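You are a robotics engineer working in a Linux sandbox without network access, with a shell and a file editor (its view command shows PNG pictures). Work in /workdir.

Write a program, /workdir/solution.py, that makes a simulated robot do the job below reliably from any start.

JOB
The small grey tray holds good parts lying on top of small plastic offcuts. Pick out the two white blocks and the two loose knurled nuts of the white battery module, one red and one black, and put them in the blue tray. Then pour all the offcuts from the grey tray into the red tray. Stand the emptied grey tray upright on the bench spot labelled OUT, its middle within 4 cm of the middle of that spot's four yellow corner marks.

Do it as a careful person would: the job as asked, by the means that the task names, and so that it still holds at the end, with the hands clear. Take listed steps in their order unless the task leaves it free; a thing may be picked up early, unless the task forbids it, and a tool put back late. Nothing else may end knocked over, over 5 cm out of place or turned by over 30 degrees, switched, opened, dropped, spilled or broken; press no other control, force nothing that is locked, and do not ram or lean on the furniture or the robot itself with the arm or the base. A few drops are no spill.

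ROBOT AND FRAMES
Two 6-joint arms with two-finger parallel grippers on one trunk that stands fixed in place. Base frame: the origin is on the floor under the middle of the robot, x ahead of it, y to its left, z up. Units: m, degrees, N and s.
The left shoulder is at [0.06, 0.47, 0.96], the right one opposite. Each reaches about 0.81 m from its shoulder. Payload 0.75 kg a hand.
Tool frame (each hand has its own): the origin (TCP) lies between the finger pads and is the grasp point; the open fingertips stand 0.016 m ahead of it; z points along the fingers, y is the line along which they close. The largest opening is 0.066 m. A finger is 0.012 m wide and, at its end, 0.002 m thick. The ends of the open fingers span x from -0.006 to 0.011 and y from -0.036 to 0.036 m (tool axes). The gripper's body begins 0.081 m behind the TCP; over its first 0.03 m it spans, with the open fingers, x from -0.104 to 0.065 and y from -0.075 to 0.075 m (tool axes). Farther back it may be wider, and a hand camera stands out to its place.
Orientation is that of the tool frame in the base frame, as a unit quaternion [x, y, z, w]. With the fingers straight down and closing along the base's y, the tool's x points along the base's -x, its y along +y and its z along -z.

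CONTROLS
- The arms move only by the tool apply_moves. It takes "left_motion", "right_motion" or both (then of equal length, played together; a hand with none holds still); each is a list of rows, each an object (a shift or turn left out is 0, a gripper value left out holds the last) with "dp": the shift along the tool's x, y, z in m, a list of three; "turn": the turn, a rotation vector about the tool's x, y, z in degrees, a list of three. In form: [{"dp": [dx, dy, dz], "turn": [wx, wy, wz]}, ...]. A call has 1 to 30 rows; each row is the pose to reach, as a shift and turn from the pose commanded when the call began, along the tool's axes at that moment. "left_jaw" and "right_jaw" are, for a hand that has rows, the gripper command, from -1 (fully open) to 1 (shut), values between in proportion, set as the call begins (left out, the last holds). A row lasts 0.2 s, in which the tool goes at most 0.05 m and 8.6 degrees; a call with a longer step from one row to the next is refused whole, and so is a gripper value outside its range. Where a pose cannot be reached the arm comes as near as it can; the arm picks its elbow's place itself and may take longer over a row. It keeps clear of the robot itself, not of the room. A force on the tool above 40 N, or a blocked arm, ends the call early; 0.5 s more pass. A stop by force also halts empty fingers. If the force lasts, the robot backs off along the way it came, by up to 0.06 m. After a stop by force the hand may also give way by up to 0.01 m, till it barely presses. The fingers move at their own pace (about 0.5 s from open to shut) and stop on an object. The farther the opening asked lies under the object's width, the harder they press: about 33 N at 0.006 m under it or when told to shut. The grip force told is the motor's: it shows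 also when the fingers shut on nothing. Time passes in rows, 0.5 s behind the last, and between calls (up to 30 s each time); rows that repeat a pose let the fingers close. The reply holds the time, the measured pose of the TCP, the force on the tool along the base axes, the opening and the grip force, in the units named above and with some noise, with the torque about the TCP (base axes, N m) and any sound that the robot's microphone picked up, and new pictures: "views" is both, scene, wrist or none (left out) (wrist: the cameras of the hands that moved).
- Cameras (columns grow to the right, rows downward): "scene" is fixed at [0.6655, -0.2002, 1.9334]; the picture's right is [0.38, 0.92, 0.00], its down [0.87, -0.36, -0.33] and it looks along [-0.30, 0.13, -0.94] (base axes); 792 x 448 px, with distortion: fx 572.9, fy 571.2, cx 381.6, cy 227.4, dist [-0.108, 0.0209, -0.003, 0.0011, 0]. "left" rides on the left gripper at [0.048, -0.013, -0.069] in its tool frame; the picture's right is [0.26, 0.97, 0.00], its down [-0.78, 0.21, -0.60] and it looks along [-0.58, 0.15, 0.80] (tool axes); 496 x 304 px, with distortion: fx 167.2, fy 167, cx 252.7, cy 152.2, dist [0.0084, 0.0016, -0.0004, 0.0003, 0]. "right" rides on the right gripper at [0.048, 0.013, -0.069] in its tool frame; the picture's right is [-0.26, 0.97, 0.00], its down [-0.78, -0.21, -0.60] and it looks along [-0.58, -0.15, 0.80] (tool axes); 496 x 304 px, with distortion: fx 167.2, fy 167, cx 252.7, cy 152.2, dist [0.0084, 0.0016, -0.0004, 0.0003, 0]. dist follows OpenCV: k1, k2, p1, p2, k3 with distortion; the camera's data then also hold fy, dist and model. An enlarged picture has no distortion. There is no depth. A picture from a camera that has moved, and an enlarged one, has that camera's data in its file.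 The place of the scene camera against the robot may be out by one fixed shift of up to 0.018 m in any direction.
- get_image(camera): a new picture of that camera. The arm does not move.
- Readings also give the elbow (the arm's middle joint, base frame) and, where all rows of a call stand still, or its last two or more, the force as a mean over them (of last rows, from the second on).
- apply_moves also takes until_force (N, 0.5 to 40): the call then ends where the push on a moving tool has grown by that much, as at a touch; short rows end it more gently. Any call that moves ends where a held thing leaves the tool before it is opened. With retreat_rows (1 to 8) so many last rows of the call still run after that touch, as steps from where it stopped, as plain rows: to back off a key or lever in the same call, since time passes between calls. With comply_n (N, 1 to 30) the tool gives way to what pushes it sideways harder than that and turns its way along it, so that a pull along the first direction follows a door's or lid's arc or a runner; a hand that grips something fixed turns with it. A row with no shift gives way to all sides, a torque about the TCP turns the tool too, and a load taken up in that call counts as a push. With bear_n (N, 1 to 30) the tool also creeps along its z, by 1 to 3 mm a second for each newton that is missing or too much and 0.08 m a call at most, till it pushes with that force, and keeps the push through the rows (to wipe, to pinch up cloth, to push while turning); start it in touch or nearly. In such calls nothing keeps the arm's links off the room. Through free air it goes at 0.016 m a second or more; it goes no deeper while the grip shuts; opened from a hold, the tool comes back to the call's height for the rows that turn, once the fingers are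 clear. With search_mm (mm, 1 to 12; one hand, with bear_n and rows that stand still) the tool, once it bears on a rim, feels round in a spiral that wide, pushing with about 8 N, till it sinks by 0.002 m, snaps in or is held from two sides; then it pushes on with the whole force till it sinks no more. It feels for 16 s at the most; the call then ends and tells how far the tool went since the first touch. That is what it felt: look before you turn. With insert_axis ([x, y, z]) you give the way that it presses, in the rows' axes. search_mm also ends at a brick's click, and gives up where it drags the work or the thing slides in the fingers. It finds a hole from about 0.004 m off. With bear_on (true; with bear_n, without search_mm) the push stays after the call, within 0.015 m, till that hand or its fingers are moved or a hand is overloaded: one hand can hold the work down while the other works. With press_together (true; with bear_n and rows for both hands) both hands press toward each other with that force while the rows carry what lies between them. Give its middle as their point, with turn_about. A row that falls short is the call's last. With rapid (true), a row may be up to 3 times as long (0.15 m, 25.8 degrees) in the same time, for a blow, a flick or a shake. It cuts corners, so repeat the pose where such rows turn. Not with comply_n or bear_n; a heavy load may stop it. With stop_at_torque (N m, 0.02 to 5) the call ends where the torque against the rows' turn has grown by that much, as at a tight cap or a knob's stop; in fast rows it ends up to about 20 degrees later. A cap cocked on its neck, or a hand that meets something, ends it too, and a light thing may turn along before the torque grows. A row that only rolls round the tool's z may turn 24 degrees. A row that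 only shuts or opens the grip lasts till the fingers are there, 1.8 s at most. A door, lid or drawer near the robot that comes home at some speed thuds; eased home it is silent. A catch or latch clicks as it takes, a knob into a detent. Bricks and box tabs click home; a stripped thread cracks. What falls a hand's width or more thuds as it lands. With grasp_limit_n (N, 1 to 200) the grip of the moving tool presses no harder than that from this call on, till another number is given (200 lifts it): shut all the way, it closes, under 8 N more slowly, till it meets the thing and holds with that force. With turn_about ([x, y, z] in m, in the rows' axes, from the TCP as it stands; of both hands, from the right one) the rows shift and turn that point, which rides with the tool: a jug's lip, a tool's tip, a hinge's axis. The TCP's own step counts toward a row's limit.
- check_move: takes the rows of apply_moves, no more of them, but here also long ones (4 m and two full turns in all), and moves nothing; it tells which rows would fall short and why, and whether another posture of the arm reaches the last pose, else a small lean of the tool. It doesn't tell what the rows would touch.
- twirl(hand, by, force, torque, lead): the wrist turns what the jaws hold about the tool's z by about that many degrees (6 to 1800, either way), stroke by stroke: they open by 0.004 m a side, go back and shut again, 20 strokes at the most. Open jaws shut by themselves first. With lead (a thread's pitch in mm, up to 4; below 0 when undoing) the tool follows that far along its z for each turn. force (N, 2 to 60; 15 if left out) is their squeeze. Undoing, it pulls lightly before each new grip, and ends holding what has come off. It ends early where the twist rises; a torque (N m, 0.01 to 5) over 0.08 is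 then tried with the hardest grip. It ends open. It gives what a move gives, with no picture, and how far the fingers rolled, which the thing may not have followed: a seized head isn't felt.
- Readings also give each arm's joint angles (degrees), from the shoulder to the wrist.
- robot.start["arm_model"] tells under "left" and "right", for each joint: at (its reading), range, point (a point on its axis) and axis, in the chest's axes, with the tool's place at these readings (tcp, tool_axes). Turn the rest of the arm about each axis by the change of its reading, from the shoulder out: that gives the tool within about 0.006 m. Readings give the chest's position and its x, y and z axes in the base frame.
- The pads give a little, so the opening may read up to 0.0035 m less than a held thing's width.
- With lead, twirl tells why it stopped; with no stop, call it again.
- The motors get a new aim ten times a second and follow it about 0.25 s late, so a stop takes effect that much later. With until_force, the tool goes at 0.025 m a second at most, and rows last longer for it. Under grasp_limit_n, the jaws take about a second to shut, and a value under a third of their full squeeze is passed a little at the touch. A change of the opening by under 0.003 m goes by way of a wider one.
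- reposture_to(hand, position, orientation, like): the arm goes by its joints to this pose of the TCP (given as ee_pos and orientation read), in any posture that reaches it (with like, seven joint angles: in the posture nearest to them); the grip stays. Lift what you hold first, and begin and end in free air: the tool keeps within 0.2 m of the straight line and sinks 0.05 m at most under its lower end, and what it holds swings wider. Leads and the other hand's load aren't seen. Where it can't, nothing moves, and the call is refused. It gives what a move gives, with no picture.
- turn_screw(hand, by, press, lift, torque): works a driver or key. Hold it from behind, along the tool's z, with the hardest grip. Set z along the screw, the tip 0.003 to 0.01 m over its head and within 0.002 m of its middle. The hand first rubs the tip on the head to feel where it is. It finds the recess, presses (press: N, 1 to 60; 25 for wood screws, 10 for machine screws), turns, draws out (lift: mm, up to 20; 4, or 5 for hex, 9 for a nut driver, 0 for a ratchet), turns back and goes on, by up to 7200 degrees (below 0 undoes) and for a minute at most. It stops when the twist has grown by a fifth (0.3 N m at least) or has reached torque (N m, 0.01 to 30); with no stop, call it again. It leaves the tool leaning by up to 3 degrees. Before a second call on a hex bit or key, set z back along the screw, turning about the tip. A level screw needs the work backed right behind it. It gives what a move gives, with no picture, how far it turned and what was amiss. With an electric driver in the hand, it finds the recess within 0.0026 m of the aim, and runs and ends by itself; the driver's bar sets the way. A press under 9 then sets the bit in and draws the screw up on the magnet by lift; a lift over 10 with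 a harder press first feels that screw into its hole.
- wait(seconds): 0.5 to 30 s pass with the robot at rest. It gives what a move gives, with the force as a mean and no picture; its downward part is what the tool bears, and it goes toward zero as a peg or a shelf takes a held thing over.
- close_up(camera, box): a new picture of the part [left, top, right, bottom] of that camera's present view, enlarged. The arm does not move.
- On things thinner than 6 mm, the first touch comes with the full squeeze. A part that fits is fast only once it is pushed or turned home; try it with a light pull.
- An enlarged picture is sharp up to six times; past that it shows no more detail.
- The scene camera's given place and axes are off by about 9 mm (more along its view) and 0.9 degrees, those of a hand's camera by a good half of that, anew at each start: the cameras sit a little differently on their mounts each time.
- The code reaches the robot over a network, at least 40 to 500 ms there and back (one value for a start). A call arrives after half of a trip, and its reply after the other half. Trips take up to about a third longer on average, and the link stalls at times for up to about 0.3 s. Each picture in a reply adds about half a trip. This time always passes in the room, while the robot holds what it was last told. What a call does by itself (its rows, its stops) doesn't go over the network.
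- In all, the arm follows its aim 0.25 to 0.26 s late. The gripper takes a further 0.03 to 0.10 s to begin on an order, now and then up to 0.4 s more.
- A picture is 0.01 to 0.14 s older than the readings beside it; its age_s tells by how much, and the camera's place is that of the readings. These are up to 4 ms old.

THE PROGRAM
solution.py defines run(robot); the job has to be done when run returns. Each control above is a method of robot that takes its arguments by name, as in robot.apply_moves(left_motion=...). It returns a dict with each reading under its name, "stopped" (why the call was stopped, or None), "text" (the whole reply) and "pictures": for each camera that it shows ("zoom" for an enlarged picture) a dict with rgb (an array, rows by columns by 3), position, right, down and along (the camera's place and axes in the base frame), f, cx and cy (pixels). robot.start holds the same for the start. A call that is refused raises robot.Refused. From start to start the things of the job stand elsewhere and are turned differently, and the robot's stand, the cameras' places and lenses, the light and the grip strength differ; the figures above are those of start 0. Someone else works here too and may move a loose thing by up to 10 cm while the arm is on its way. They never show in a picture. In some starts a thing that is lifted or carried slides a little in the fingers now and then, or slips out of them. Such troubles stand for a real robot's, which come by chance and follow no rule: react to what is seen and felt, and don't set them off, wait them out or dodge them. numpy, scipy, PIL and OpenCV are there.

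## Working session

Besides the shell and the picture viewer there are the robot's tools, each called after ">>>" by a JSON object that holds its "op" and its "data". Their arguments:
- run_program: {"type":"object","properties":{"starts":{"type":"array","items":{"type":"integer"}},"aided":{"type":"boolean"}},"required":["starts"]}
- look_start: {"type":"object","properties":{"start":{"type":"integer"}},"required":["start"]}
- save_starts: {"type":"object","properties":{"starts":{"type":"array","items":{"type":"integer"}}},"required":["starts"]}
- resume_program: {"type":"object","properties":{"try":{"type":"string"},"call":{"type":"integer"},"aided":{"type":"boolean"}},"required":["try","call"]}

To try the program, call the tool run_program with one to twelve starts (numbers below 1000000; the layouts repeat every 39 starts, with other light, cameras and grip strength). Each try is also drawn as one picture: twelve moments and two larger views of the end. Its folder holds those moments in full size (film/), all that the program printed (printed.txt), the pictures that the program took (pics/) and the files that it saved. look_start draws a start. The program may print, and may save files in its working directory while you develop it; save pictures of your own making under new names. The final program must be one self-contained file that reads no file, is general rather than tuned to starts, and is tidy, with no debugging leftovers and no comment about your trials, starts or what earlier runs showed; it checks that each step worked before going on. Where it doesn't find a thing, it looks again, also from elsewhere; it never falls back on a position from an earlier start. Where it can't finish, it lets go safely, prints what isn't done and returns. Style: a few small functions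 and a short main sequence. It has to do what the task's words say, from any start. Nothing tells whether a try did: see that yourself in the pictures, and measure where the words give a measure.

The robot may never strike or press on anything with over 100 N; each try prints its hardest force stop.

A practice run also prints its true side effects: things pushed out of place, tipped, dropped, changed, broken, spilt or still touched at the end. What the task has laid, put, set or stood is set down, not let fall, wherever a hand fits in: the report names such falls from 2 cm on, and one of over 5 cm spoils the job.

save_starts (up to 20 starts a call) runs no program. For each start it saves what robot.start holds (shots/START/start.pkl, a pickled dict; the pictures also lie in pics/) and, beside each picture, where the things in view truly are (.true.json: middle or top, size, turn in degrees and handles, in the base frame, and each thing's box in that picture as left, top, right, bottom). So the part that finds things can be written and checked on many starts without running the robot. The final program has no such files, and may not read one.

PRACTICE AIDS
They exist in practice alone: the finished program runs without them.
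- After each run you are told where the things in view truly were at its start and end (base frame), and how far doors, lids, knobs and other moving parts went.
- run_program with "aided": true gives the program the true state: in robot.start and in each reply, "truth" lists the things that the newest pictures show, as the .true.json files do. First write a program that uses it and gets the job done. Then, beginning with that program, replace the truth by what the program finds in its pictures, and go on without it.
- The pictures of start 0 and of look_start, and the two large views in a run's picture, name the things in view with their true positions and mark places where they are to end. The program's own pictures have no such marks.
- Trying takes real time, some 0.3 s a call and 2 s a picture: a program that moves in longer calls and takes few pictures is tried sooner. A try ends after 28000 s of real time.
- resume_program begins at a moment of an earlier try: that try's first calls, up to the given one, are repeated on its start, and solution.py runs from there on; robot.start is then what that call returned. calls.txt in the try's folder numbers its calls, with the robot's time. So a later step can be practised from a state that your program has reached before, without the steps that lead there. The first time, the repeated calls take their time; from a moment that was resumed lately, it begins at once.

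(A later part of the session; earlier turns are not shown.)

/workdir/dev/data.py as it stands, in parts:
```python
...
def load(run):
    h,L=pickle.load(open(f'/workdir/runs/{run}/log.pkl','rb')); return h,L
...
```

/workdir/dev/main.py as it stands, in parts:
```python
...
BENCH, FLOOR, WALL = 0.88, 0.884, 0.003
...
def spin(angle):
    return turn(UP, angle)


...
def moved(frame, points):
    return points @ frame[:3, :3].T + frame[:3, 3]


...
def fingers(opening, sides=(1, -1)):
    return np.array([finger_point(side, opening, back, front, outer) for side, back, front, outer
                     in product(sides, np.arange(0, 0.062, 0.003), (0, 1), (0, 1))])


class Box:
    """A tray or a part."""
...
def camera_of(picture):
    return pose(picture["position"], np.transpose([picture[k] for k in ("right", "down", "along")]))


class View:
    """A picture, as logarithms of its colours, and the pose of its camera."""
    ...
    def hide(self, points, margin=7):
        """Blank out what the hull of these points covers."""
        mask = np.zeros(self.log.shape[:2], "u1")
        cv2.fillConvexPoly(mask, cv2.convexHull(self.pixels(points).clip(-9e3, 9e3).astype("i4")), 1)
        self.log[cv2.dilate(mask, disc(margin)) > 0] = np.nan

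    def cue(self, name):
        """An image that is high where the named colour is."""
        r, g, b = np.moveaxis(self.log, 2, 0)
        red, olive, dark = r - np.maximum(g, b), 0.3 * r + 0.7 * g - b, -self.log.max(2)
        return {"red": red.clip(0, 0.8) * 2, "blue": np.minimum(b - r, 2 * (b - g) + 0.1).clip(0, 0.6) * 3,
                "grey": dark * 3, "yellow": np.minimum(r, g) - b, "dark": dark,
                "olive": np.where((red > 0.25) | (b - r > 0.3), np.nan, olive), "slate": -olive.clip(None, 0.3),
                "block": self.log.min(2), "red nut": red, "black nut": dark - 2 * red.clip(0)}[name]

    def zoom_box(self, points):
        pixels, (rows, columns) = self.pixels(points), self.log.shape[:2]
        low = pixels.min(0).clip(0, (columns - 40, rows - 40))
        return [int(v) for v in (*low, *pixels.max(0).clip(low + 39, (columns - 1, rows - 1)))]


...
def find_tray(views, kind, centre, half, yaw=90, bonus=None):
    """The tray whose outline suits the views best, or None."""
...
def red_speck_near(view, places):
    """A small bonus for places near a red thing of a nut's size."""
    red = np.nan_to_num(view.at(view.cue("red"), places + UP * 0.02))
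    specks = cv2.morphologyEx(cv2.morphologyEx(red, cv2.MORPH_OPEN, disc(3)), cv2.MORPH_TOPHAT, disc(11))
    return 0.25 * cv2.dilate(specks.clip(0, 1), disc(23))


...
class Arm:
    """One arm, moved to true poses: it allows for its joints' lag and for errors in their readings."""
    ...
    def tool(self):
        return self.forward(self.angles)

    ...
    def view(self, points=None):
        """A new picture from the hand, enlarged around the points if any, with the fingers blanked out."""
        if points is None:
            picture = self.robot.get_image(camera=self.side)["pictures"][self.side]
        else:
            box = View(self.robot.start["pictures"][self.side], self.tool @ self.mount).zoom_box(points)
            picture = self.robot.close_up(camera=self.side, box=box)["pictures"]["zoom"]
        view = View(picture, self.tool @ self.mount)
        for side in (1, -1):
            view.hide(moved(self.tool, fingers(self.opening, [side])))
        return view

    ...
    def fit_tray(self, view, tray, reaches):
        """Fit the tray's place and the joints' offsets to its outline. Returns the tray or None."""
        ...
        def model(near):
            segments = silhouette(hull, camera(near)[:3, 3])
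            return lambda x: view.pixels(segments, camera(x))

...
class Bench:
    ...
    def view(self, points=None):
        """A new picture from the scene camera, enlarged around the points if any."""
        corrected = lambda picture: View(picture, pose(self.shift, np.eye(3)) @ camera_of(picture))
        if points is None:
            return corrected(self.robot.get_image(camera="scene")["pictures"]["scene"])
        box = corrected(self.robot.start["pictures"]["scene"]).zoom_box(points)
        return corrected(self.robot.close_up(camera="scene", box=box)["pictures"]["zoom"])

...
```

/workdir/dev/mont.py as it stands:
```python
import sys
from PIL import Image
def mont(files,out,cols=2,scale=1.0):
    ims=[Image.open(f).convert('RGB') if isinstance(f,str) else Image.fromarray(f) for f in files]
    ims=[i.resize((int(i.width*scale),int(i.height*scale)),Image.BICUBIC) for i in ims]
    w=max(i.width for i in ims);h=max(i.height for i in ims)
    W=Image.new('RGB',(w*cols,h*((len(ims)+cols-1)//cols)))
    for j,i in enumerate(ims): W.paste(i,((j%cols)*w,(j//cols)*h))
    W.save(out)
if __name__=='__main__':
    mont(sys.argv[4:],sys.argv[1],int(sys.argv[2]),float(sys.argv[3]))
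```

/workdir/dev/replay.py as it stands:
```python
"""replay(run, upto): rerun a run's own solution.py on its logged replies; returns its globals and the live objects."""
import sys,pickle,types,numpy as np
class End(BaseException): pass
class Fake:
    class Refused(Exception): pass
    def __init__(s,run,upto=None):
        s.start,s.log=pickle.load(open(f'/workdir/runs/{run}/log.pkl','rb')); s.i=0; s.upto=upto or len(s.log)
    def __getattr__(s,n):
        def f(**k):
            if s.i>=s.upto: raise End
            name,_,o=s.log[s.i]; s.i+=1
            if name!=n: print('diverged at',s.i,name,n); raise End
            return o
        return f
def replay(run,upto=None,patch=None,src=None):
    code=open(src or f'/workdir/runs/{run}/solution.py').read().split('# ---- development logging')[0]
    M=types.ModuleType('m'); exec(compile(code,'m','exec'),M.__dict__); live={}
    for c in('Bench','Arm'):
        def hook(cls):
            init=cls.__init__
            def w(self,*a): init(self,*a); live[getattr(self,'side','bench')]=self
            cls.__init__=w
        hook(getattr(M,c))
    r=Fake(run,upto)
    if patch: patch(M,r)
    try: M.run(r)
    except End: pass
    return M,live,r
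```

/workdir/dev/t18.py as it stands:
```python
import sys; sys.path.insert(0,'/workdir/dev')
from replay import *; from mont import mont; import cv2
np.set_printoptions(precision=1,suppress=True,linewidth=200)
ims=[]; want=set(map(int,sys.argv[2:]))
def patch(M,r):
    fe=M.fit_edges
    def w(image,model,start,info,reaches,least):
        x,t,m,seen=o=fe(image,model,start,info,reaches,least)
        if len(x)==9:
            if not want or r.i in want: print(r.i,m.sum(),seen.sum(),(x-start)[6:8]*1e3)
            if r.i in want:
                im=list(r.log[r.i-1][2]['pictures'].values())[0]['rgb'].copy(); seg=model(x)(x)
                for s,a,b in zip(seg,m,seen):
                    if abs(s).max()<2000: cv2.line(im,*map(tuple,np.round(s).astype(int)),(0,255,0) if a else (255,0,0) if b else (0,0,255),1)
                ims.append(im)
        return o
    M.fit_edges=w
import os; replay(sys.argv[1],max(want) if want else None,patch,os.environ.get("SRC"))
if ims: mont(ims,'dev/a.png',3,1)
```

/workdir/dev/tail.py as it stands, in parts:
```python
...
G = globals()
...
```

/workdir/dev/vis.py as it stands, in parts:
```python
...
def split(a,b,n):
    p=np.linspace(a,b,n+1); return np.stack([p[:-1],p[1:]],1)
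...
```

>>> {"op": "run_program", "data": {"starts": [0,2,4,7,13,38]}}

```text
start 0: the program ran to its end; ended at 135 s after 89 calls; force stops 0; side effects: none; picture: runs/012_start0/film.png
truly, at the start (base frame, m): spacer block middle [0.47, 0.116, 0.9], turned 90.0 degrees; busbar tray top [0.444, -0.067, 0.884], turned 48.0 degrees; spacer block middle [0.47, 0.185, 0.898], turned 89.0 degrees; knurled terminal nut middle [0.486, 0.148, 0.894], turned 89.0 degrees; knurled terminal nut middle [0.454, 0.149, 0.894], turned 92.0 degrees; scrap tray middle [0.47, 0.15, 0.9], turned 90.0 degrees; reject tray middle [0.446, 0.347, 0.9], turned -175.0 degrees; plastic offcut middle [0.485, 0.125, 0.887], turned 90.0 degrees; plastic offcut middle [0.485, 0.17, 0.887], turned 110.0 degrees; plastic offcut middle [0.455, 0.125, 0.887], turned 130.0 degrees; plastic offcut middle [0.455, 0.17, 0.887], turned 150.0 degrees; outfeed spot top [0.69, 0.18, 0.88], turned 90.0 degrees; busbar tray middle [0.444, -0.067, 0.89], turned 48.0 degrees
truly, at the end (base frame, m): spacer block middle [0.391, -0.075, 0.894], turned 138.0 degrees; busbar tray top [0.445, -0.067, 0.884], turned 48.0 degrees; spacer block middle [0.449, -0.054, 0.893], turned 120.0 degrees; knurled terminal nut middle [0.529, -0.032, 0.891], turned 45.0 degrees; knurled terminal nut middle [0.5, -0.003, 0.891], turned 37.0 degrees; scrap tray middle [0.47, 0.151, 0.9], turned 90.0 degrees; reject tray middle [0.446, 0.347, 0.9], turned -175.0 degrees; plastic offcut middle [0.482, 0.125, 0.887], turned 80.0 degrees; plastic offcut middle [0.484, 0.167, 0.887], turned 110.0 degrees; plastic offcut middle [0.454, 0.129, 0.887], turned 136.0 degrees; plastic offcut middle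 [0.455, 0.172, 0.887], turned 150.0 degrees; outfeed spot top [0.69, 0.18, 0.88], turned 90.0 degrees; busbar tray middle [0.445, -0.067, 0.89], turned 48.0 degrees; knurled terminal nut middle [0.654, 0.45, 0.946], turned -87.0 degrees; battery module middle [0.706, -0.038, 0.913], turned -101.0 degrees; battery module middle [0.65, 0.52, 0.913], turned -87.0 degrees
truly, parts that move: test button slides from 0 (shut) to 3 (open) mm: -0 at the start, -0 to -0 on the way, -0 at the end; probe switch turns from 0 (shut) to 90 (open) degrees: 0 at the start, 0 to 0 on the way, 0 at the end
Not done: the grey tray has moved
calls 89 clock 133.8

start 2: the program ran to its end; ended at 194 s after 127 calls; force stops 0; side effects: module/black nut tipped; picture: runs/012_start2/film.png
truly, at the start (base frame, m): spacer block middle [0.42, 0.066, 0.9], turned 90.0 degrees; busbar tray top [0.426, -0.153, 0.884], turned -45.0 degrees; spacer block middle [0.42, 0.135, 0.898], turned 89.0 degrees; knurled terminal nut middle [0.436, 0.098, 0.894], turned 89.0 degrees; knurled terminal nut middle [0.404, 0.099, 0.894], turned 92.0 degrees; scrap tray middle [0.42, 0.1, 0.9], turned 90.0 degrees; reject tray middle [0.419, 0.333, 0.9], turned 82.0 degrees; plastic offcut middle [0.435, 0.075, 0.887], turned 90.0 degrees; plastic offcut middle [0.435, 0.12, 0.887], turned 110.0 degrees; plastic offcut middle [0.405, 0.075, 0.887], turned 130.0 degrees; plastic offcut middle [0.405, 0.12, 0.887], turned 150.0 degrees; outfeed spot top [0.64, 0.13, 0.88], turned 90.0 degrees; sponge middle [0.6, -0.375, 0.896]; busbar tray middle [0.426, -0.153, 0.89], turned -45.0 degrees; knurled terminal nut middle [0.604, 0.4, 0.946], turned -87.0 degrees
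truly, at the end (base frame, m): spacer block middle [0.418, -0.093, 0.894], turned 121.0 degrees; busbar tray top [0.426, -0.152, 0.884], turned -46.0 degrees; spacer block middle [0.346, -0.137, 0.893], turned 156.0 degrees; knurled terminal nut middle [0.329, -0.155, 0.908], turned 60.0 degrees; knurled terminal nut middle [0.338, -0.111, 0.895], turned -22.0 degrees; scrap tray middle [0.627, 0.14, 0.9], turned 90.0 degrees; reject tray middle [0.419, 0.333, 0.9], turned 82.0 degrees; plastic offcut middle [0.454, 0.307, 0.887], turned 79.0 degrees; plastic offcut middle [0.402, 0.288, 0.887], turned -163.0 degrees; plastic offcut middle [0.36, 0.333, 0.887], turned -112.0 degrees; plastic offcut middle [0.398, 0.324, 0.887], turned 35.0 degrees; outfeed spot top [0.64, 0.13, 0.88], turned 90.0 degrees; knurled terminal nut middle [0.596, 0.54, 0.946], turned -87.0 degrees
truly, parts that move: test button slides from 0 (shut) to 3 (open) mm: -0 at the start, -0 to -0 on the way, -0 at the end; probe switch turns from 0 (shut) to 90 (open) degrees: 0 at the start, 0 to 0 on the way, 0 at the end; emergency stop button slides from 0 (shut) to 8 (open) mm: 0 at the start, 0 to 0 on the way, 0 at the end; test range dial turns from 0 (shut) to 90 (open) degrees: 0 at the start, 0 to 0 on the way, 0 at the end; reset button slides from 0 (shut) to 3 (open) mm: -0 at the start, -0 to -0 on the way, -0 at the end
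Trying again: something is in the way of the fingers
Trying again: something is in the way of the fingers
Trying again: something is in the way of the fingers
Trying again: no good part is seen in the grey tray
Trying again: no good part is seen in the grey tray
Trying again: no good part is seen in the grey tray
Trying again: no good part is seen in the grey tray
calls 127 clock 193.7

start 4: the program ran to its end; ended at 139 s after 98 calls; force stops 0; side effects: none; picture: runs/012_start4/film.png
truly, at the start (base frame, m): spacer block middle [0.47, 0.116, 0.9], turned 90.0 degrees; busbar tray top [0.507, -0.096, 0.884], turned 47.0 degrees; spacer block middle [0.47, 0.185, 0.898], turned 89.0 degrees; knurled terminal nut middle [0.486, 0.148, 0.894], turned 89.0 degrees; knurled terminal nut middle [0.454, 0.149, 0.894], turned 92.0 degrees; scrap tray middle [0.47, 0.15, 0.9], turned 90.0 degrees; reject tray middle [0.424, 0.398, 0.9], turned -73.0 degrees; plastic offcut middle [0.485, 0.125, 0.887], turned 90.0 degrees; plastic offcut middle [0.485, 0.17, 0.887], turned 110.0 degrees; plastic offcut middle [0.455, 0.125, 0.887], turned 130.0 degrees; plastic offcut middle [0.455, 0.17, 0.887], turned 150.0 degrees; outfeed spot top [0.69, 0.18, 0.88], turned 90.0 degrees
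truly, at the end (base frame, m): spacer block middle [0.475, -0.058, 0.894], turned 126.0 degrees; busbar tray top [0.504, -0.094, 0.884], turned 46.0 degrees; spacer block middle [0.443, -0.083, 0.893], turned 134.0 degrees; knurled terminal nut middle [0.553, -0.039, 0.891], turned 49.0 degrees; knurled terminal nut middle [0.516, -0.026, 0.891], turned 54.0 degrees; scrap tray middle [0.684, 0.186, 0.9], turned 100.0 degrees; reject tray middle [0.424, 0.398, 0.9], turned -73.0 degrees; plastic offcut middle [0.449, 0.39, 0.891], turned 93.0 degrees; plastic offcut middle [0.437, 0.433, 0.887], turned 121.0 degrees; plastic offcut middle [0.359, 0.415, 0.887], turned -51.0 degrees; plastic offcut middle [0.383, 0.411, 0.887], turned 101.0 degrees; outfeed spot top [0.69, 0.18, 0.88], turned 90.0 degrees
truly, parts that move: test button slides from 0 (shut) to 3 (open) mm: -0 at the start, -0 to -0 on the way, -0 at the end; probe switch turns from 0 (shut) to 90 (open) degrees: 0 at the start, 0 to 0 on the way, 0 at the end; emergency stop button slides from 0 (shut) to 8 (open) mm: 0 at the start, 0 to 0 on the way, 0 at the end; test range dial turns from 0 (shut) to 90 (open) degrees: 0 at the start, 0 to 0 on the way, 0 at the end
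calls 98 clock 139.1

start 7: the program ran to its end; ended at 148 s after 96 calls; force stops 0; side effects: none; picture: runs/012_start7/film.png
truly, at the start (base frame, m): spacer block middle [0.42, -0.234, 0.9], turned 90.0 degrees; busbar tray top [0.392, -0.408, 0.884], turned -3.0 degrees; spacer block middle [0.42, -0.165, 0.898], turned 89.0 degrees; knurled terminal nut middle [0.436, -0.202, 0.894], turned 89.0 degrees; knurled terminal nut middle [0.404, -0.201, 0.894], turned 92.0 degrees; scrap tray middle [0.42, -0.2, 0.9], turned 90.0 degrees; reject tray middle [0.414, 0.176, 0.9], turned -81.0 degrees; plastic offcut middle [0.435, -0.225, 0.887], turned 90.0 degrees; plastic offcut middle [0.435, -0.18, 0.887], turned 110.0 degrees; plastic offcut middle [0.405, -0.225, 0.887], turned 130.0 degrees; plastic offcut middle [0.405, -0.18, 0.887], turned 150.0 degrees; outfeed spot top [0.64, -0.17, 0.88], turned 90.0 degrees; busbar tray middle [0.392, -0.408, 0.89], turned -3.0 degrees; marker pen middle [0.549, 0.65, 0.889], turned 92.0 degrees; knurled terminal nut middle [0.596, 0.24, 0.946], turned -87.0 degrees
truly, at the end (base frame, m): spacer block middle [0.406, -0.41, 0.894], turned 13.0 degrees; busbar tray top [0.392, -0.408, 0.884], turned -3.0 degrees; spacer block middle [0.346, -0.368, 0.893], turned 23.0 degrees; knurled terminal nut middle [0.432, -0.372, 0.891], turned 110.0 degrees; knurled terminal nut middle [0.383, -0.374, 0.891], turned 110.0 degrees; scrap tray middle [0.633, -0.169, 0.9], turned 91.0 degrees; reject tray middle [0.414, 0.176, 0.9], turned -81.0 degrees; plastic offcut middle [0.391, 0.177, 0.887], turned 73.0 degrees; plastic offcut middle [0.481, 0.198, 0.891], turned -174.0 degrees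; plastic offcut middle [0.357, 0.129, 0.887], turned -94.0 degrees; plastic offcut middle [0.411, 0.189, 0.887], turned -16.0 degrees; outfeed spot top [0.64, -0.17, 0.88], turned 90.0 degrees; busbar tray middle [0.392, -0.408, 0.89], turned -3.0 degrees; marker pen middle [0.549, 0.65, 0.889], turned 92.0 degrees; sponge middle [0.6, -0.675, 0.896]
truly, parts that move: test button slides from 0 (shut) to 3 (open) mm: -0 at the start, -0 to -0 on the way, -0 at the end; probe switch turns from 0 (shut) to 90 (open) degrees: 0 at the start, 0 to 0 on the way, 0 at the end; emergency stop button slides from 0 (shut) to 8 (open) mm: 0 at the start, 0 to 0 on the way, 0 at the end; test range dial turns from 0 (shut) to 90 (open) degrees: 0 at the start, 0 to 0 on the way, 0 at the end; right clamp arm turns from 0 (shut) to 85 (open) degrees: 0 at the start, 0 to 0 on the way, 0 at the end
calls 96 clock 147.4

start 13: the program ran to its end; ended at 137 s after 101 calls; force stops 0; side effects: none; picture: runs/012_start13/film.png
truly, at the start (base frame, m): spacer block middle [0.42, 0.066, 0.9], turned 90.0 degrees; busbar tray top [0.386, -0.188, 0.884], turned -163.0 degrees; spacer block middle [0.42, 0.135, 0.898], turned 89.0 degrees; knurled terminal nut middle [0.436, 0.098, 0.894], turned 89.0 degrees; knurled terminal nut middle [0.404, 0.099, 0.894], turned 92.0 degrees; scrap tray middle [0.42, 0.1, 0.9], turned 90.0 degrees; reject tray middle [0.412, 0.331, 0.9], turned -77.0 degrees; plastic offcut middle [0.435, 0.075, 0.887], turned 90.0 degrees; plastic offcut middle [0.435, 0.12, 0.887], turned 110.0 degrees; plastic offcut middle [0.405, 0.075, 0.887], turned 130.0 degrees; plastic offcut middle [0.405, 0.12, 0.887], turned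 150.0 degrees; outfeed spot top [0.64, 0.13, 0.88], turned 90.0 degrees; busbar tray middle [0.386, -0.188, 0.89], turned -163.0 degrees; sponge middle [0.6, -0.375, 0.896]; knurled terminal nut middle [0.604, 0.4, 0.946], turned -87.0 degrees
truly, at the end (base frame, m): spacer block middle [0.457, -0.127, 0.894], turned 127.0 degrees; busbar tray top [0.387, -0.188, 0.884], turned -164.0 degrees; spacer block middle [0.421, -0.15, 0.893], turned 123.0 degrees; knurled terminal nut middle [0.321, -0.169, 0.891], turned 32.0 degrees; knurled terminal nut middle [0.359, -0.156, 0.891], turned 18.0 degrees; scrap tray middle [0.645, 0.129, 0.9], turned 111.0 degrees; reject tray middle [0.412, 0.331, 0.9], turned -77.0 degrees; plastic offcut middle [0.404, 0.248, 0.887], turned -93.0 degrees; plastic offcut middle [0.436, 0.222, 0.887], turned -37.0 degrees; plastic offcut middle [0.386, 0.308, 0.887], turned -157.0 degrees; plastic offcut middle [0.359, 0.276, 0.887], turned 40.0 degrees; outfeed spot top [0.64, 0.13, 0.88], turned 90.0 degrees; knurled terminal nut middle [0.596, 0.54, 0.946], turned -87.0 degrees
truly, parts that move: test button slides from 0 (shut) to 3 (open) mm: -0 at the start, -0 to -0 on the way, -0 at the end; probe switch turns from 0 (shut) to 90 (open) degrees: 0 at the start, 0 to 0 on the way, 0 at the end; test range dial turns from 0 (shut) to 90 (open) degrees: 0 at the start, 0 to 0 on the way, 0 at the end
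Trying again: no room for the fingers around the block
calls 101 clock 137.3

start 38: the program ran to its end; ended at 19 s after 13 calls; force stops 0; side effects: none; picture: runs/012_start38/film.png
truly, at the start (base frame, m): spacer block middle [0.37, -0.084, 0.9], turned 90.0 degrees; busbar tray top [0.356, -0.221, 0.884], turned -169.0 degrees; spacer block middle [0.37, -0.015, 0.898], turned 89.0 degrees; knurled terminal nut middle [0.386, -0.052, 0.894], turned 89.0 degrees; knurled terminal nut middle [0.354, -0.051, 0.894], turned 92.0 degrees; scrap tray middle [0.37, -0.05, 0.9], turned 90.0 degrees; reject tray middle [0.338, 0.144, 0.9], turned 175.0 degrees; plastic offcut middle [0.385, -0.075, 0.887], turned 90.0 degrees; plastic offcut middle [0.385, -0.03, 0.887], turned 110.0 degrees; plastic offcut middle [0.355, -0.075, 0.887], turned 130.0 degrees; plastic offcut middle [0.355, -0.03, 0.887], turned 150.0 degrees; outfeed spot top [0.59, -0.02, 0.88], turned 90.0 degrees; busbar tray middle [0.356, -0.221, 0.89], turned -169.0 degrees; knurled terminal nut middle [0.546, 0.39, 0.946], turned -87.0 degrees; battery module middle [0.55, 0.32, 0.913], turned -87.0 degrees; knurled terminal nut middle [0.554, 0.25, 0.946], turned -87.0 degrees
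truly, at the end (base frame, m): spacer block middle [0.37, -0.084, 0.9], turned 90.0 degrees; busbar tray top [0.356, -0.221, 0.884], turned -169.0 degrees; spacer block middle [0.37, -0.015, 0.898], turned 89.0 degrees; knurled terminal nut middle [0.386, -0.052, 0.894], turned 89.0 degrees; knurled terminal nut middle [0.354, -0.051, 0.894], turned 92.0 degrees; scrap tray middle [0.37, -0.05, 0.9], turned 90.0 degrees; reject tray middle [0.338, 0.144, 0.9], turned 175.0 degrees; plastic offcut middle [0.385, -0.075, 0.887], turned 90.0 degrees; plastic offcut middle [0.385, -0.03, 0.887], turned 110.0 degrees; plastic offcut middle [0.355, -0.075, 0.887], turned 130.0 degrees; plastic offcut middle [0.355, -0.03, 0.887], turned 150.0 degrees; outfeed spot top [0.59, -0.02, 0.88], turned 90.0 degrees; busbar tray middle [0.356, -0.221, 0.89], turned -169.0 degrees; knurled terminal nut middle [0.554, 0.25, 0.946], turned -87.0 degrees; battery module middle [0.627, -0.258, 0.913], turned 128.0 degrees; battery module middle [0.55, 0.32, 0.913], turned -87.0 degrees
truly, parts that move: test button slides from 0 (shut) to 3 (open) mm: -0 at the start, -0 to -0 on the way, -0 at the end
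Not done: the grey tray is not where it was seen
calls 13 clock 18.7
```

```bash
cd /workdir; cat runs/012_start38/log.txt | cut -c1-130 | sed -n '3,9p'; echo; grep -n 'plan_drop\|follow\|TROUBLE\|grip' runs/012_start2/log.txt | cut -c1-100 | head -24; grep -A4 'plan_drop' runs/012_start2/log.txt | sed -n '7,12p' | cut -c1-120; echo; tail -4 runs/012_start0/log.txt | cut -c1-120; echo; sed -n '9,22p' runs/012_start13/log.txt | grep -v move| cut -c1-120
```

```text
#3 5s discover red[342. 120.]175 grey[372. -68.]85 blue[ 354. -240.]10 spot [586. -46.] 
#4 9s jump [374.5 -68.  980. ] h0 t0 err [ 0.3 -0.5  1.9] [-0.1 -0.1  0.1] F[-13 -16  -4] 
#5 9s calibrate [ 48.6  14.1 -72.9] 
#6 12s move [374.5 -68.2 980. ] h-5 t0 err [0.6 1.  0.5] [-0.1 -0.2 -0.1] F[ -7 -11   0] w66.0 
#7 12s fit_tray None off [0. 0. 0. 0. 0. 0.] 
#8 14s move [374.5 -63.8 980. ] h5 t0 err [ 0.8 -0.9 -1.6] [0.1 0.2 0.2] F[-14 -19  -6] w66.0 
#9 14s fit_tray grey[377.5  -1.9]86 off [-0.3 -0.3  0.   0.8 -0.6 -0. ] 

32:#29 42s grip 0.0 -> 24.8 [419.7  62.2 911. ] h-90 t0 
33:#29 42s plan_drop [416.2 -94.1 913.6] h-58 t30 
35:#32 45s follow True blue[ 412. -154.]135 
38:#35 51s grip 36.8 -> 36.9 [416.9 -93.4 912. ] h-58 t30 
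56:#49 72s grip 0.0 -> 24.8 [416.7 122.9 910.7] h-91 t0 
57:#49 72s plan_drop [ 324.2 -125.7  913.2] h-66 t25 
59:#52 76s follow True blue[ 418. -160.]135 
61:#54 80s grip 36.8 -> 36.7 [ 323.8 -125.8  931.4] h-66 t26 
74:#63 93s grip 0.0 -> 24.3 [436.5  93.1 911.1] h1 t10 
75:#63 93s plan_drop [ 330.4 -128.7  911.4] h-66 t25 
77:#66 97s follow True blue[ 424. -154.]135 
79:#68 101s grip 36.3 -> 36.4 [ 329.7 -129.8  923.8] h-66 t26 
91:#77 114s grip 0.0 -> 24.1 [410.3  92.3 909.9] h1 t0 
92:#77 114s plan_drop [ 335.9 -123.8  913.5] h-65 t25 
94:#80 118s follow True blue[ 418. -160.]135 
96:#82 122s grip 34.1 -> 34.2 [ 333.8 -122.2  927.4] h-65 t26 
101:#87 129s grip 78.0 -> 66.0 [424.7  93.5 979.9] h2 t0 
106:#92 134s grip 78.0 -> 66.0 [420.4  92.9 981.1] h1 t0 
111:#97 139s grip 78.0 -> 66.0 [420.5 102.  980.8] h2 t0 
116:#102 144s grip 78.0 -> 66.0 [420.7  94.6 976.8] h2 t0 
130:#115 162s grip 0.0 -> 1.9 [434.6 154.9 914.1] h-1 t50 
138:#125 190s grip 18.0 -> 17.9 [641.7 195.5 914. ] h-0 t51 
#49 72s plan_drop [ 324.2 -125.7  913.2] h-66 t25 
#50 76s move [ 324.2 -125.7  943.2] h-66 t25 err [ 0.5 -1.3 -2. ] [0.2 0.  0.3] F[-11  26  -3] w24.8 
#52 76s follow True blue[ 418. -160.]135 
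#53 79s move [ 324.2 -125.7  920.2] h-66 t25 err [ 0.7 -1.7 16.1] [-0.1 -1.2 -0.5] F[ 11 -25   8] w24.8 
#54 80s grip 36.8 -> 36.7 [ 323.8 -125.8  931.4] h-66 t26 
--

#87 127s fit_tray grey[464.4 150.9]93 off [-1.6  0.7 -1.2  4.1  2.2  1.1] 
#87 127s plan_pinch [466.4 209.6 916. ] h3 t36 cpu 2.7
#88 134s move [466.4 209.6 951.7] h3 t36 err [-1.7  0.7  2.8] [ 0.3  0.4 -0.7] F[ 13 -11  -2] w18.4 
#89 134s fit_tray None off [-1.6  0.7 -1.2  4.1  2.2  1.1] 

#9 11s fit_tray grey[425.8 149.2]87 off [ 0.1 -0.3 -0.1 -0.4 -0.3  0.1] 
#10 11s fit_tray grey[425.6 146.9]87 off [ 0.4 -0.3 -0.1 -1.2 -0.4  0.1] 
#12 14s align shift [28.  4.  0.] spot [650. 130. 880.] 
#14 16s fit_tray None off [ 0.4 -0.3 -0.1 -1.2 -0.4  0.1] 
#16 20s fit_tray grey[424.1  95.1]88 off [ 1.  -0.4  0.1 -2.8 -1.6  0.1] 
#18 23s fit_tray grey[424.4  95.1]88 off [ 1.  -0.9  0.4 -2.9 -1.4  0.2] 
#19 23s fit_tray grey[422.6  97.3]87 off [ 1.  -0.7  0.5 -3.1 -1.   0.3] 
#19 23s find_parts block[422.7 129.7]-90 block[420.7  62.6]-90 
#19 23s find_parts red nut[438.1  93.9]-45 
#19 23s find_parts black nut[426.1 125.3]0 black nut[424.1  49.8]-5 
```

```bash
cd /workdir; python dev/t18.py 012_start0 89; cp dev/a.png dev/b.png; python dev/t18.py 012_start38 7;  python - <<'E'
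import sys,glob; sys.path.insert(0,'dev')
from mont import mont; from PIL import Image; import numpy as np
g=lambda f:np.array(Image.open(f).convert('RGB'))[:305,:496]
mont([g('dev/b.png'),g('dev/a.png'),g(sorted(glob.glob('runs/012_start38/pics/*right.png'))[2])],'dev/a.png',3,1)
E
```

```text
89 32 35 [6.2 2.1]
Not done: the grey tray has moved
7 37 54 [ -7.5 -12.7]
```

View /workdir/dev/a.png

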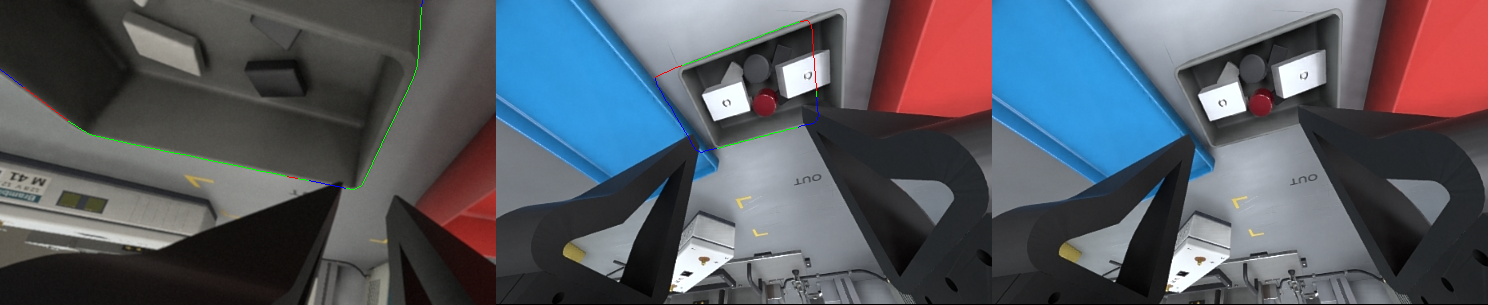

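```bash
cd /workdir; cat > dev/collect.py <<'E'
"""Gather the wide wrist views of the grey tray from runs, with the arm's state."""
import sys,glob,os,pickle,io,contextlib; sys.path.insert(0,'/workdir/dev')
from replay import *
os.makedirs('dev/sets',exist_ok=True)
for d in sorted(glob.glob('runs/0[1-9]*_start*')):
    run=d.split('/')[1]; out=f'dev/sets/{run}.pkl'
    if os.path.exists(out) or not os.path.exists(d+'/log.pkl'): continue
    items=[]
    def patch(M,r):
        ft=M.Arm.fit_tray
        def w(arm,view,tray,*a,**k):
            it=dict(i=r.i,side=arm.side,picture={k:v for k,v in view.picture.items()},joints=arm.joints.copy(),offsets=arm.offsets.copy(),doubt=arm.doubt.copy(),mount=arm.mount,opening=arm.opening,zoom=r.log[r.i-1][0]=='close_up',prior=(tray.place,tray.yaw))
            res=ft(arm,view,tray,*a,**k); it['result']=res and (res.place,res.yaw); it['offsets_after']=arm.offsets.copy()
            if not items or items[-1]['i']!=r.i: items.append(it)
            return res
        M.Arm.fit_tray=w
        M.print=lambda *a:None
    replay(run,None,patch); pickle.dump(items,open(out,'wb')); print(run,len(items),end='; ')
E
time python dev/collect.py
cat > dev/ds.py <<'E'
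import sys,glob,pickle; sys.path.insert(0,'/workdir/dev')
from main import *; import main; from mont import mont
TR=pickle.load(open('/workdir/dev/layouts.pkl','rb'))
def items(pattern='*'):
    for f in sorted(glob.glob(f'/workdir/dev/sets/{pattern}.pkl')):
        run=f.split('/')[-1][:-4]; n=int(run.split('start')[1]); start=pickle.load(open(f'/workdir/shots/{n%39}/start.pkl','rb'))
        for it in pickle.load(open(f,'rb')):
            class Rb: pass
            r=Rb(); r.start=start; arm=Arm(r,it['side'])
            for k in('joints','offsets','doubt','mount','opening'): setattr(arm,k,it[k])
            v=View(it['picture'],arm.tool@arm.mount)
            for side in (1,-1): v.hide(moved(arm.tool,fingers(arm.opening,[side])))
            yield run,it,arm,v,np.r_[TR[n%39]['scrap tray'][:2],BENCH]
E
cat > dev/t20.py <<'E'
from ds import *
np.set_printoptions(precision=0,suppress=True,linewidth=200); cue0=View.cue; ims=[]
V={'dark':lambda v:cue0(v,'grey'),'olive':lambda v:cue0(v,'olive')*20,'both':lambda v:cue0(v,'olive')*12+cue0(v,'dark')*1.2}
for run,it,arm,v,T in items():
    if it['zoom']: continue
    s=''; bad=False
    for k,f in V.items():
        View.cue=lambda self,n:f(self); t=find_tray([v],'grey',T+.005,.14); View.cue=cue0
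        e=None if t is None else (t.place-T)[:2]*1e3; s+=f' {k} {e} {t and t.yaw}'; bad|=e is None or abs(e).max()>15
    if bad: print(run,it['i'],s)
    if bad and len(ims)<6: o=cue0(v,'olive'); ims+=[it['picture']['rgb'],np.repeat(np.nan_to_num((o-np.nanmedian(o))*1200+128).clip(0,255).astype('u1')[...,None],3,2)]
mont(ims,'dev/a.png',4,.75)
E
python dev/t20.py
```

```text
010_start1 17; 011_start1 17; 011_start3 17; 012_start0 23; 012_start13 22; 012_start2 34; 012_start38 4; 012_start4 21; 012_start7 18; 012_start0 7  dark [ 1. 33.] 75 olive [ -7. -11.] 100 both [ -7. -11.] 100
012_start0 36  dark [-19.  41.] 105 olive [-11.   5.] 95 both [-11.   5.] 95
012_start0 56  dark [-11.  49.] 100 olive [-7.  1.] 95 both [-7.  1.] 95
012_start13 9  dark [ 5. 45.] 65 olive [1. 5.] 85 both [1. 5.] 85
012_start13 33  dark [-7. 21.] 100 olive [-3. -3.] 80 both [ 5. -3.] 90
012_start2 9  dark [-27.  49.] 170 olive [1. 5.] 85 both [1. 5.] 85
012_start2 13  dark [ 1. 49.] 105 olive [5. 5.] 90 both [1. 5.] 95
012_start2 38  dark [-11.  33.] 105 olive [ 1. -3.] 90 both [ 1. -3.] 90
012_start38 7  dark [ 9. 41.] 75 olive [1. 1.] 90 both [ 1. -3.] 85
012_start38 9  dark [ 5. 41.] 85 olive [ 1. -3.] 85 both [ 1. -3.] 85
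real	1m35.882s
user	1m31.475s
sys	0m1.406s
```

View /workdir/dev/a.png

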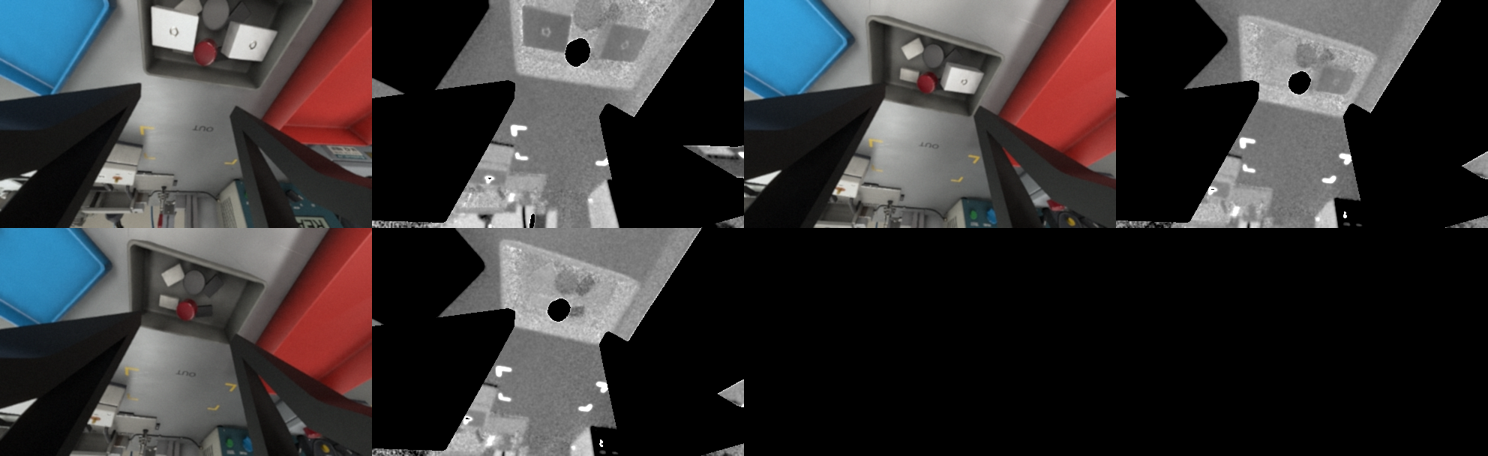

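```bash
cd /workdir; cat > dev/t21.py <<'E'
from ds import *
np.set_printoptions(precision=0,suppress=True,linewidth=200); cue0=View.cue
V={'dark':lambda v:cue0(v,'grey'),'both':lambda v:cue0(v,'olive')*12+cue0(v,'dark')*1.2,'b2':lambda v:np.nan_to_num(cue0(v,'olive').clip(-.1,.2))*12+cue0(v,'dark')*1.5}
for k,f in V.items():
    View.cue=lambda self,n:f(self) if n=='grey' else cue0(self,n); bad=[]
    for i in range(78):
        pic=pickle.load(open(f'shots/{i}/start.pkl','rb'))['pictures']['scene']; v=View(pic,camera_of(pic)); T=TR[i%39]['scrap tray']
        t=find_tray([v],'grey',(.48,0),(.28,.7),bonus=lambda p:red_speck_near(v,p))
        if t is None or abs(t.place[:2]-T[:2]).max()>.04: bad.append(i)
    print(k,bad)
View.cue=lambda self,n:V['both'](self) if n=='grey' else cue0(self,n)
fe=main.fit_edges; st=[]
def w(*a):
    o=fe(*a); st[:]=o[2].sum(),o[3].sum(); return o
main.fit_edges=w; G=[];B=[]; rng=np.random.default_rng(0)
for run,it,arm,v,T in items():
    t=find_tray([v],'grey',T,.03) if not it['zoom'] else Box('grey',*it['prior'])
    if t is None or abs(t.place-T).max()>.02: continue
    R=(12,8,5,3,3) if it['zoom'] else (10,6,4,2,2); o,d,c=arm.offsets,arm.doubt,v.camera
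    good=arm.fit_tray(v,t,R); G.append((st[0]/st[1],st[1],run,it['i'],it['zoom']))
    for _ in range(3):
        arm.offsets,arm.doubt,v.camera=o,d,c; a=rng.uniform(0,360); f=arm.fit_tray(v,Box('grey',t.place+spin(a)[:,0]*rng.uniform(.015,.07),t.yaw+rng.uniform(-10,10)),R)
        if f and good and abs(f.place-good.place).max()>.004: B.append((st[0]/st[1],st[1],run,it['i'],it['zoom'],(f.place-good.place)[:2]*1e3))
print(len(G),[('%.2f'%g[0],)+g[1:] for g in sorted(G)[:8]]); print(len(B))
for g in sorted(B,key=lambda g:-g[0])[:8]: print('%.2f'%g[0],*g[1:])
E
python dev/t21.py | sed 's/np.int64//g'
```

```text
dark []
both []
b2 []
171 [('0.58', (55), '012_start7', 64, True), ('0.59', (49), '012_start4', 53, True), ('0.62', (52), '012_start7', 34, True), ('0.63', (76), '012_start2', 22, False), ('0.64', (73), '012_start2', 96, True), ('0.66', (67), '012_start2', 58, True), ('0.66', (56), '012_start4', 68, True), ('0.68', (69), '012_start2', 40, False)]
21
0.83 54 012_start13 83 False [ 1. 14.]
0.80 44 012_start13 9 False [ 0. 45.]
0.72 53 012_start38 7 False [ -0. -21.]
0.70 60 012_start2 85 False [0. 8.]
0.67 49 012_start13 83 False [ 2. 47.]
0.67 60 012_start2 85 False [-0. 21.]
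0.65 55 012_start2 95 False [ 1. 18.]
0.65 65 011_start1 27 True [ -0. -19.]
```

```bash
cd /workdir; python - <<'E'
s=open('/workdir/dev/main.py').read()
a=s.index('        return {"red": red.clip'); b=s.index('    def zoom_box')
s=s[:a]+'''        olive = np.where((red > 0.25) | (b - r > 0.3), np.nan, olive)
        return {"red": red.clip(0, 0.8) * 2, "blue": np.minimum(b - r, 2 * (b - g) + 0.1).clip(0, 0.6) * 3,
                "grey": olive * 12 + dark * 1.2, "yellow": np.minimum(r, g) - b, "dark": dark, "olive": olive,
                "slate": -np.nan_to_num(olive, nan=0.3).clip(None, 0.3),
                "block": self.log.min(2), "red nut": red, "black nut": dark - 2 * red.clip(0)}[name]

'''+s[b:]
open('/workdir/dev/main.py','w').write(s)
E
cat > dev/t22.py <<'E'
from ds import *
fe=main.fit_edges; ims=[]; cur=[None]
def w(image,model,*a):
    x,t,m,seen=o=fe(image,model,*a); im=cur[0].copy(); g=np.repeat(np.nan_to_num((image-np.nanmedian(image))*1200+128).clip(0,255).astype('u1')[...,None],3,2)
    for s,a,b in zip(model(x)(x),m,seen):
        if abs(s).max()<2000:
            for q in(im,g): cv2.line(q,*map(tuple,np.round(s).astype(int)),(0,255,0) if a else (255,0,0) if b else (0,0,255),1)
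    ims.extend([im,g]); return o
main.fit_edges=w; want=[a.split(':') for a in sys.argv[1:]]
for run,it,arm,v,T in items():
    if [run,str(it['i'])] in want:
        t=find_tray([v],'grey',T,.03) if not it['zoom'] else Box('grey',*it['prior']); cur[0]=it['picture']['rgb']
        arm.fit_tray(v,t,(12,8,5,3,3) if it['zoom'] else (10,6,4,2,2))
mont(ims,'dev/a.png',4,.8)
E
python dev/t22.py 012_start7:64 012_start4:53 012_start2:22 012_start2:96
```

```text
(no output)
```

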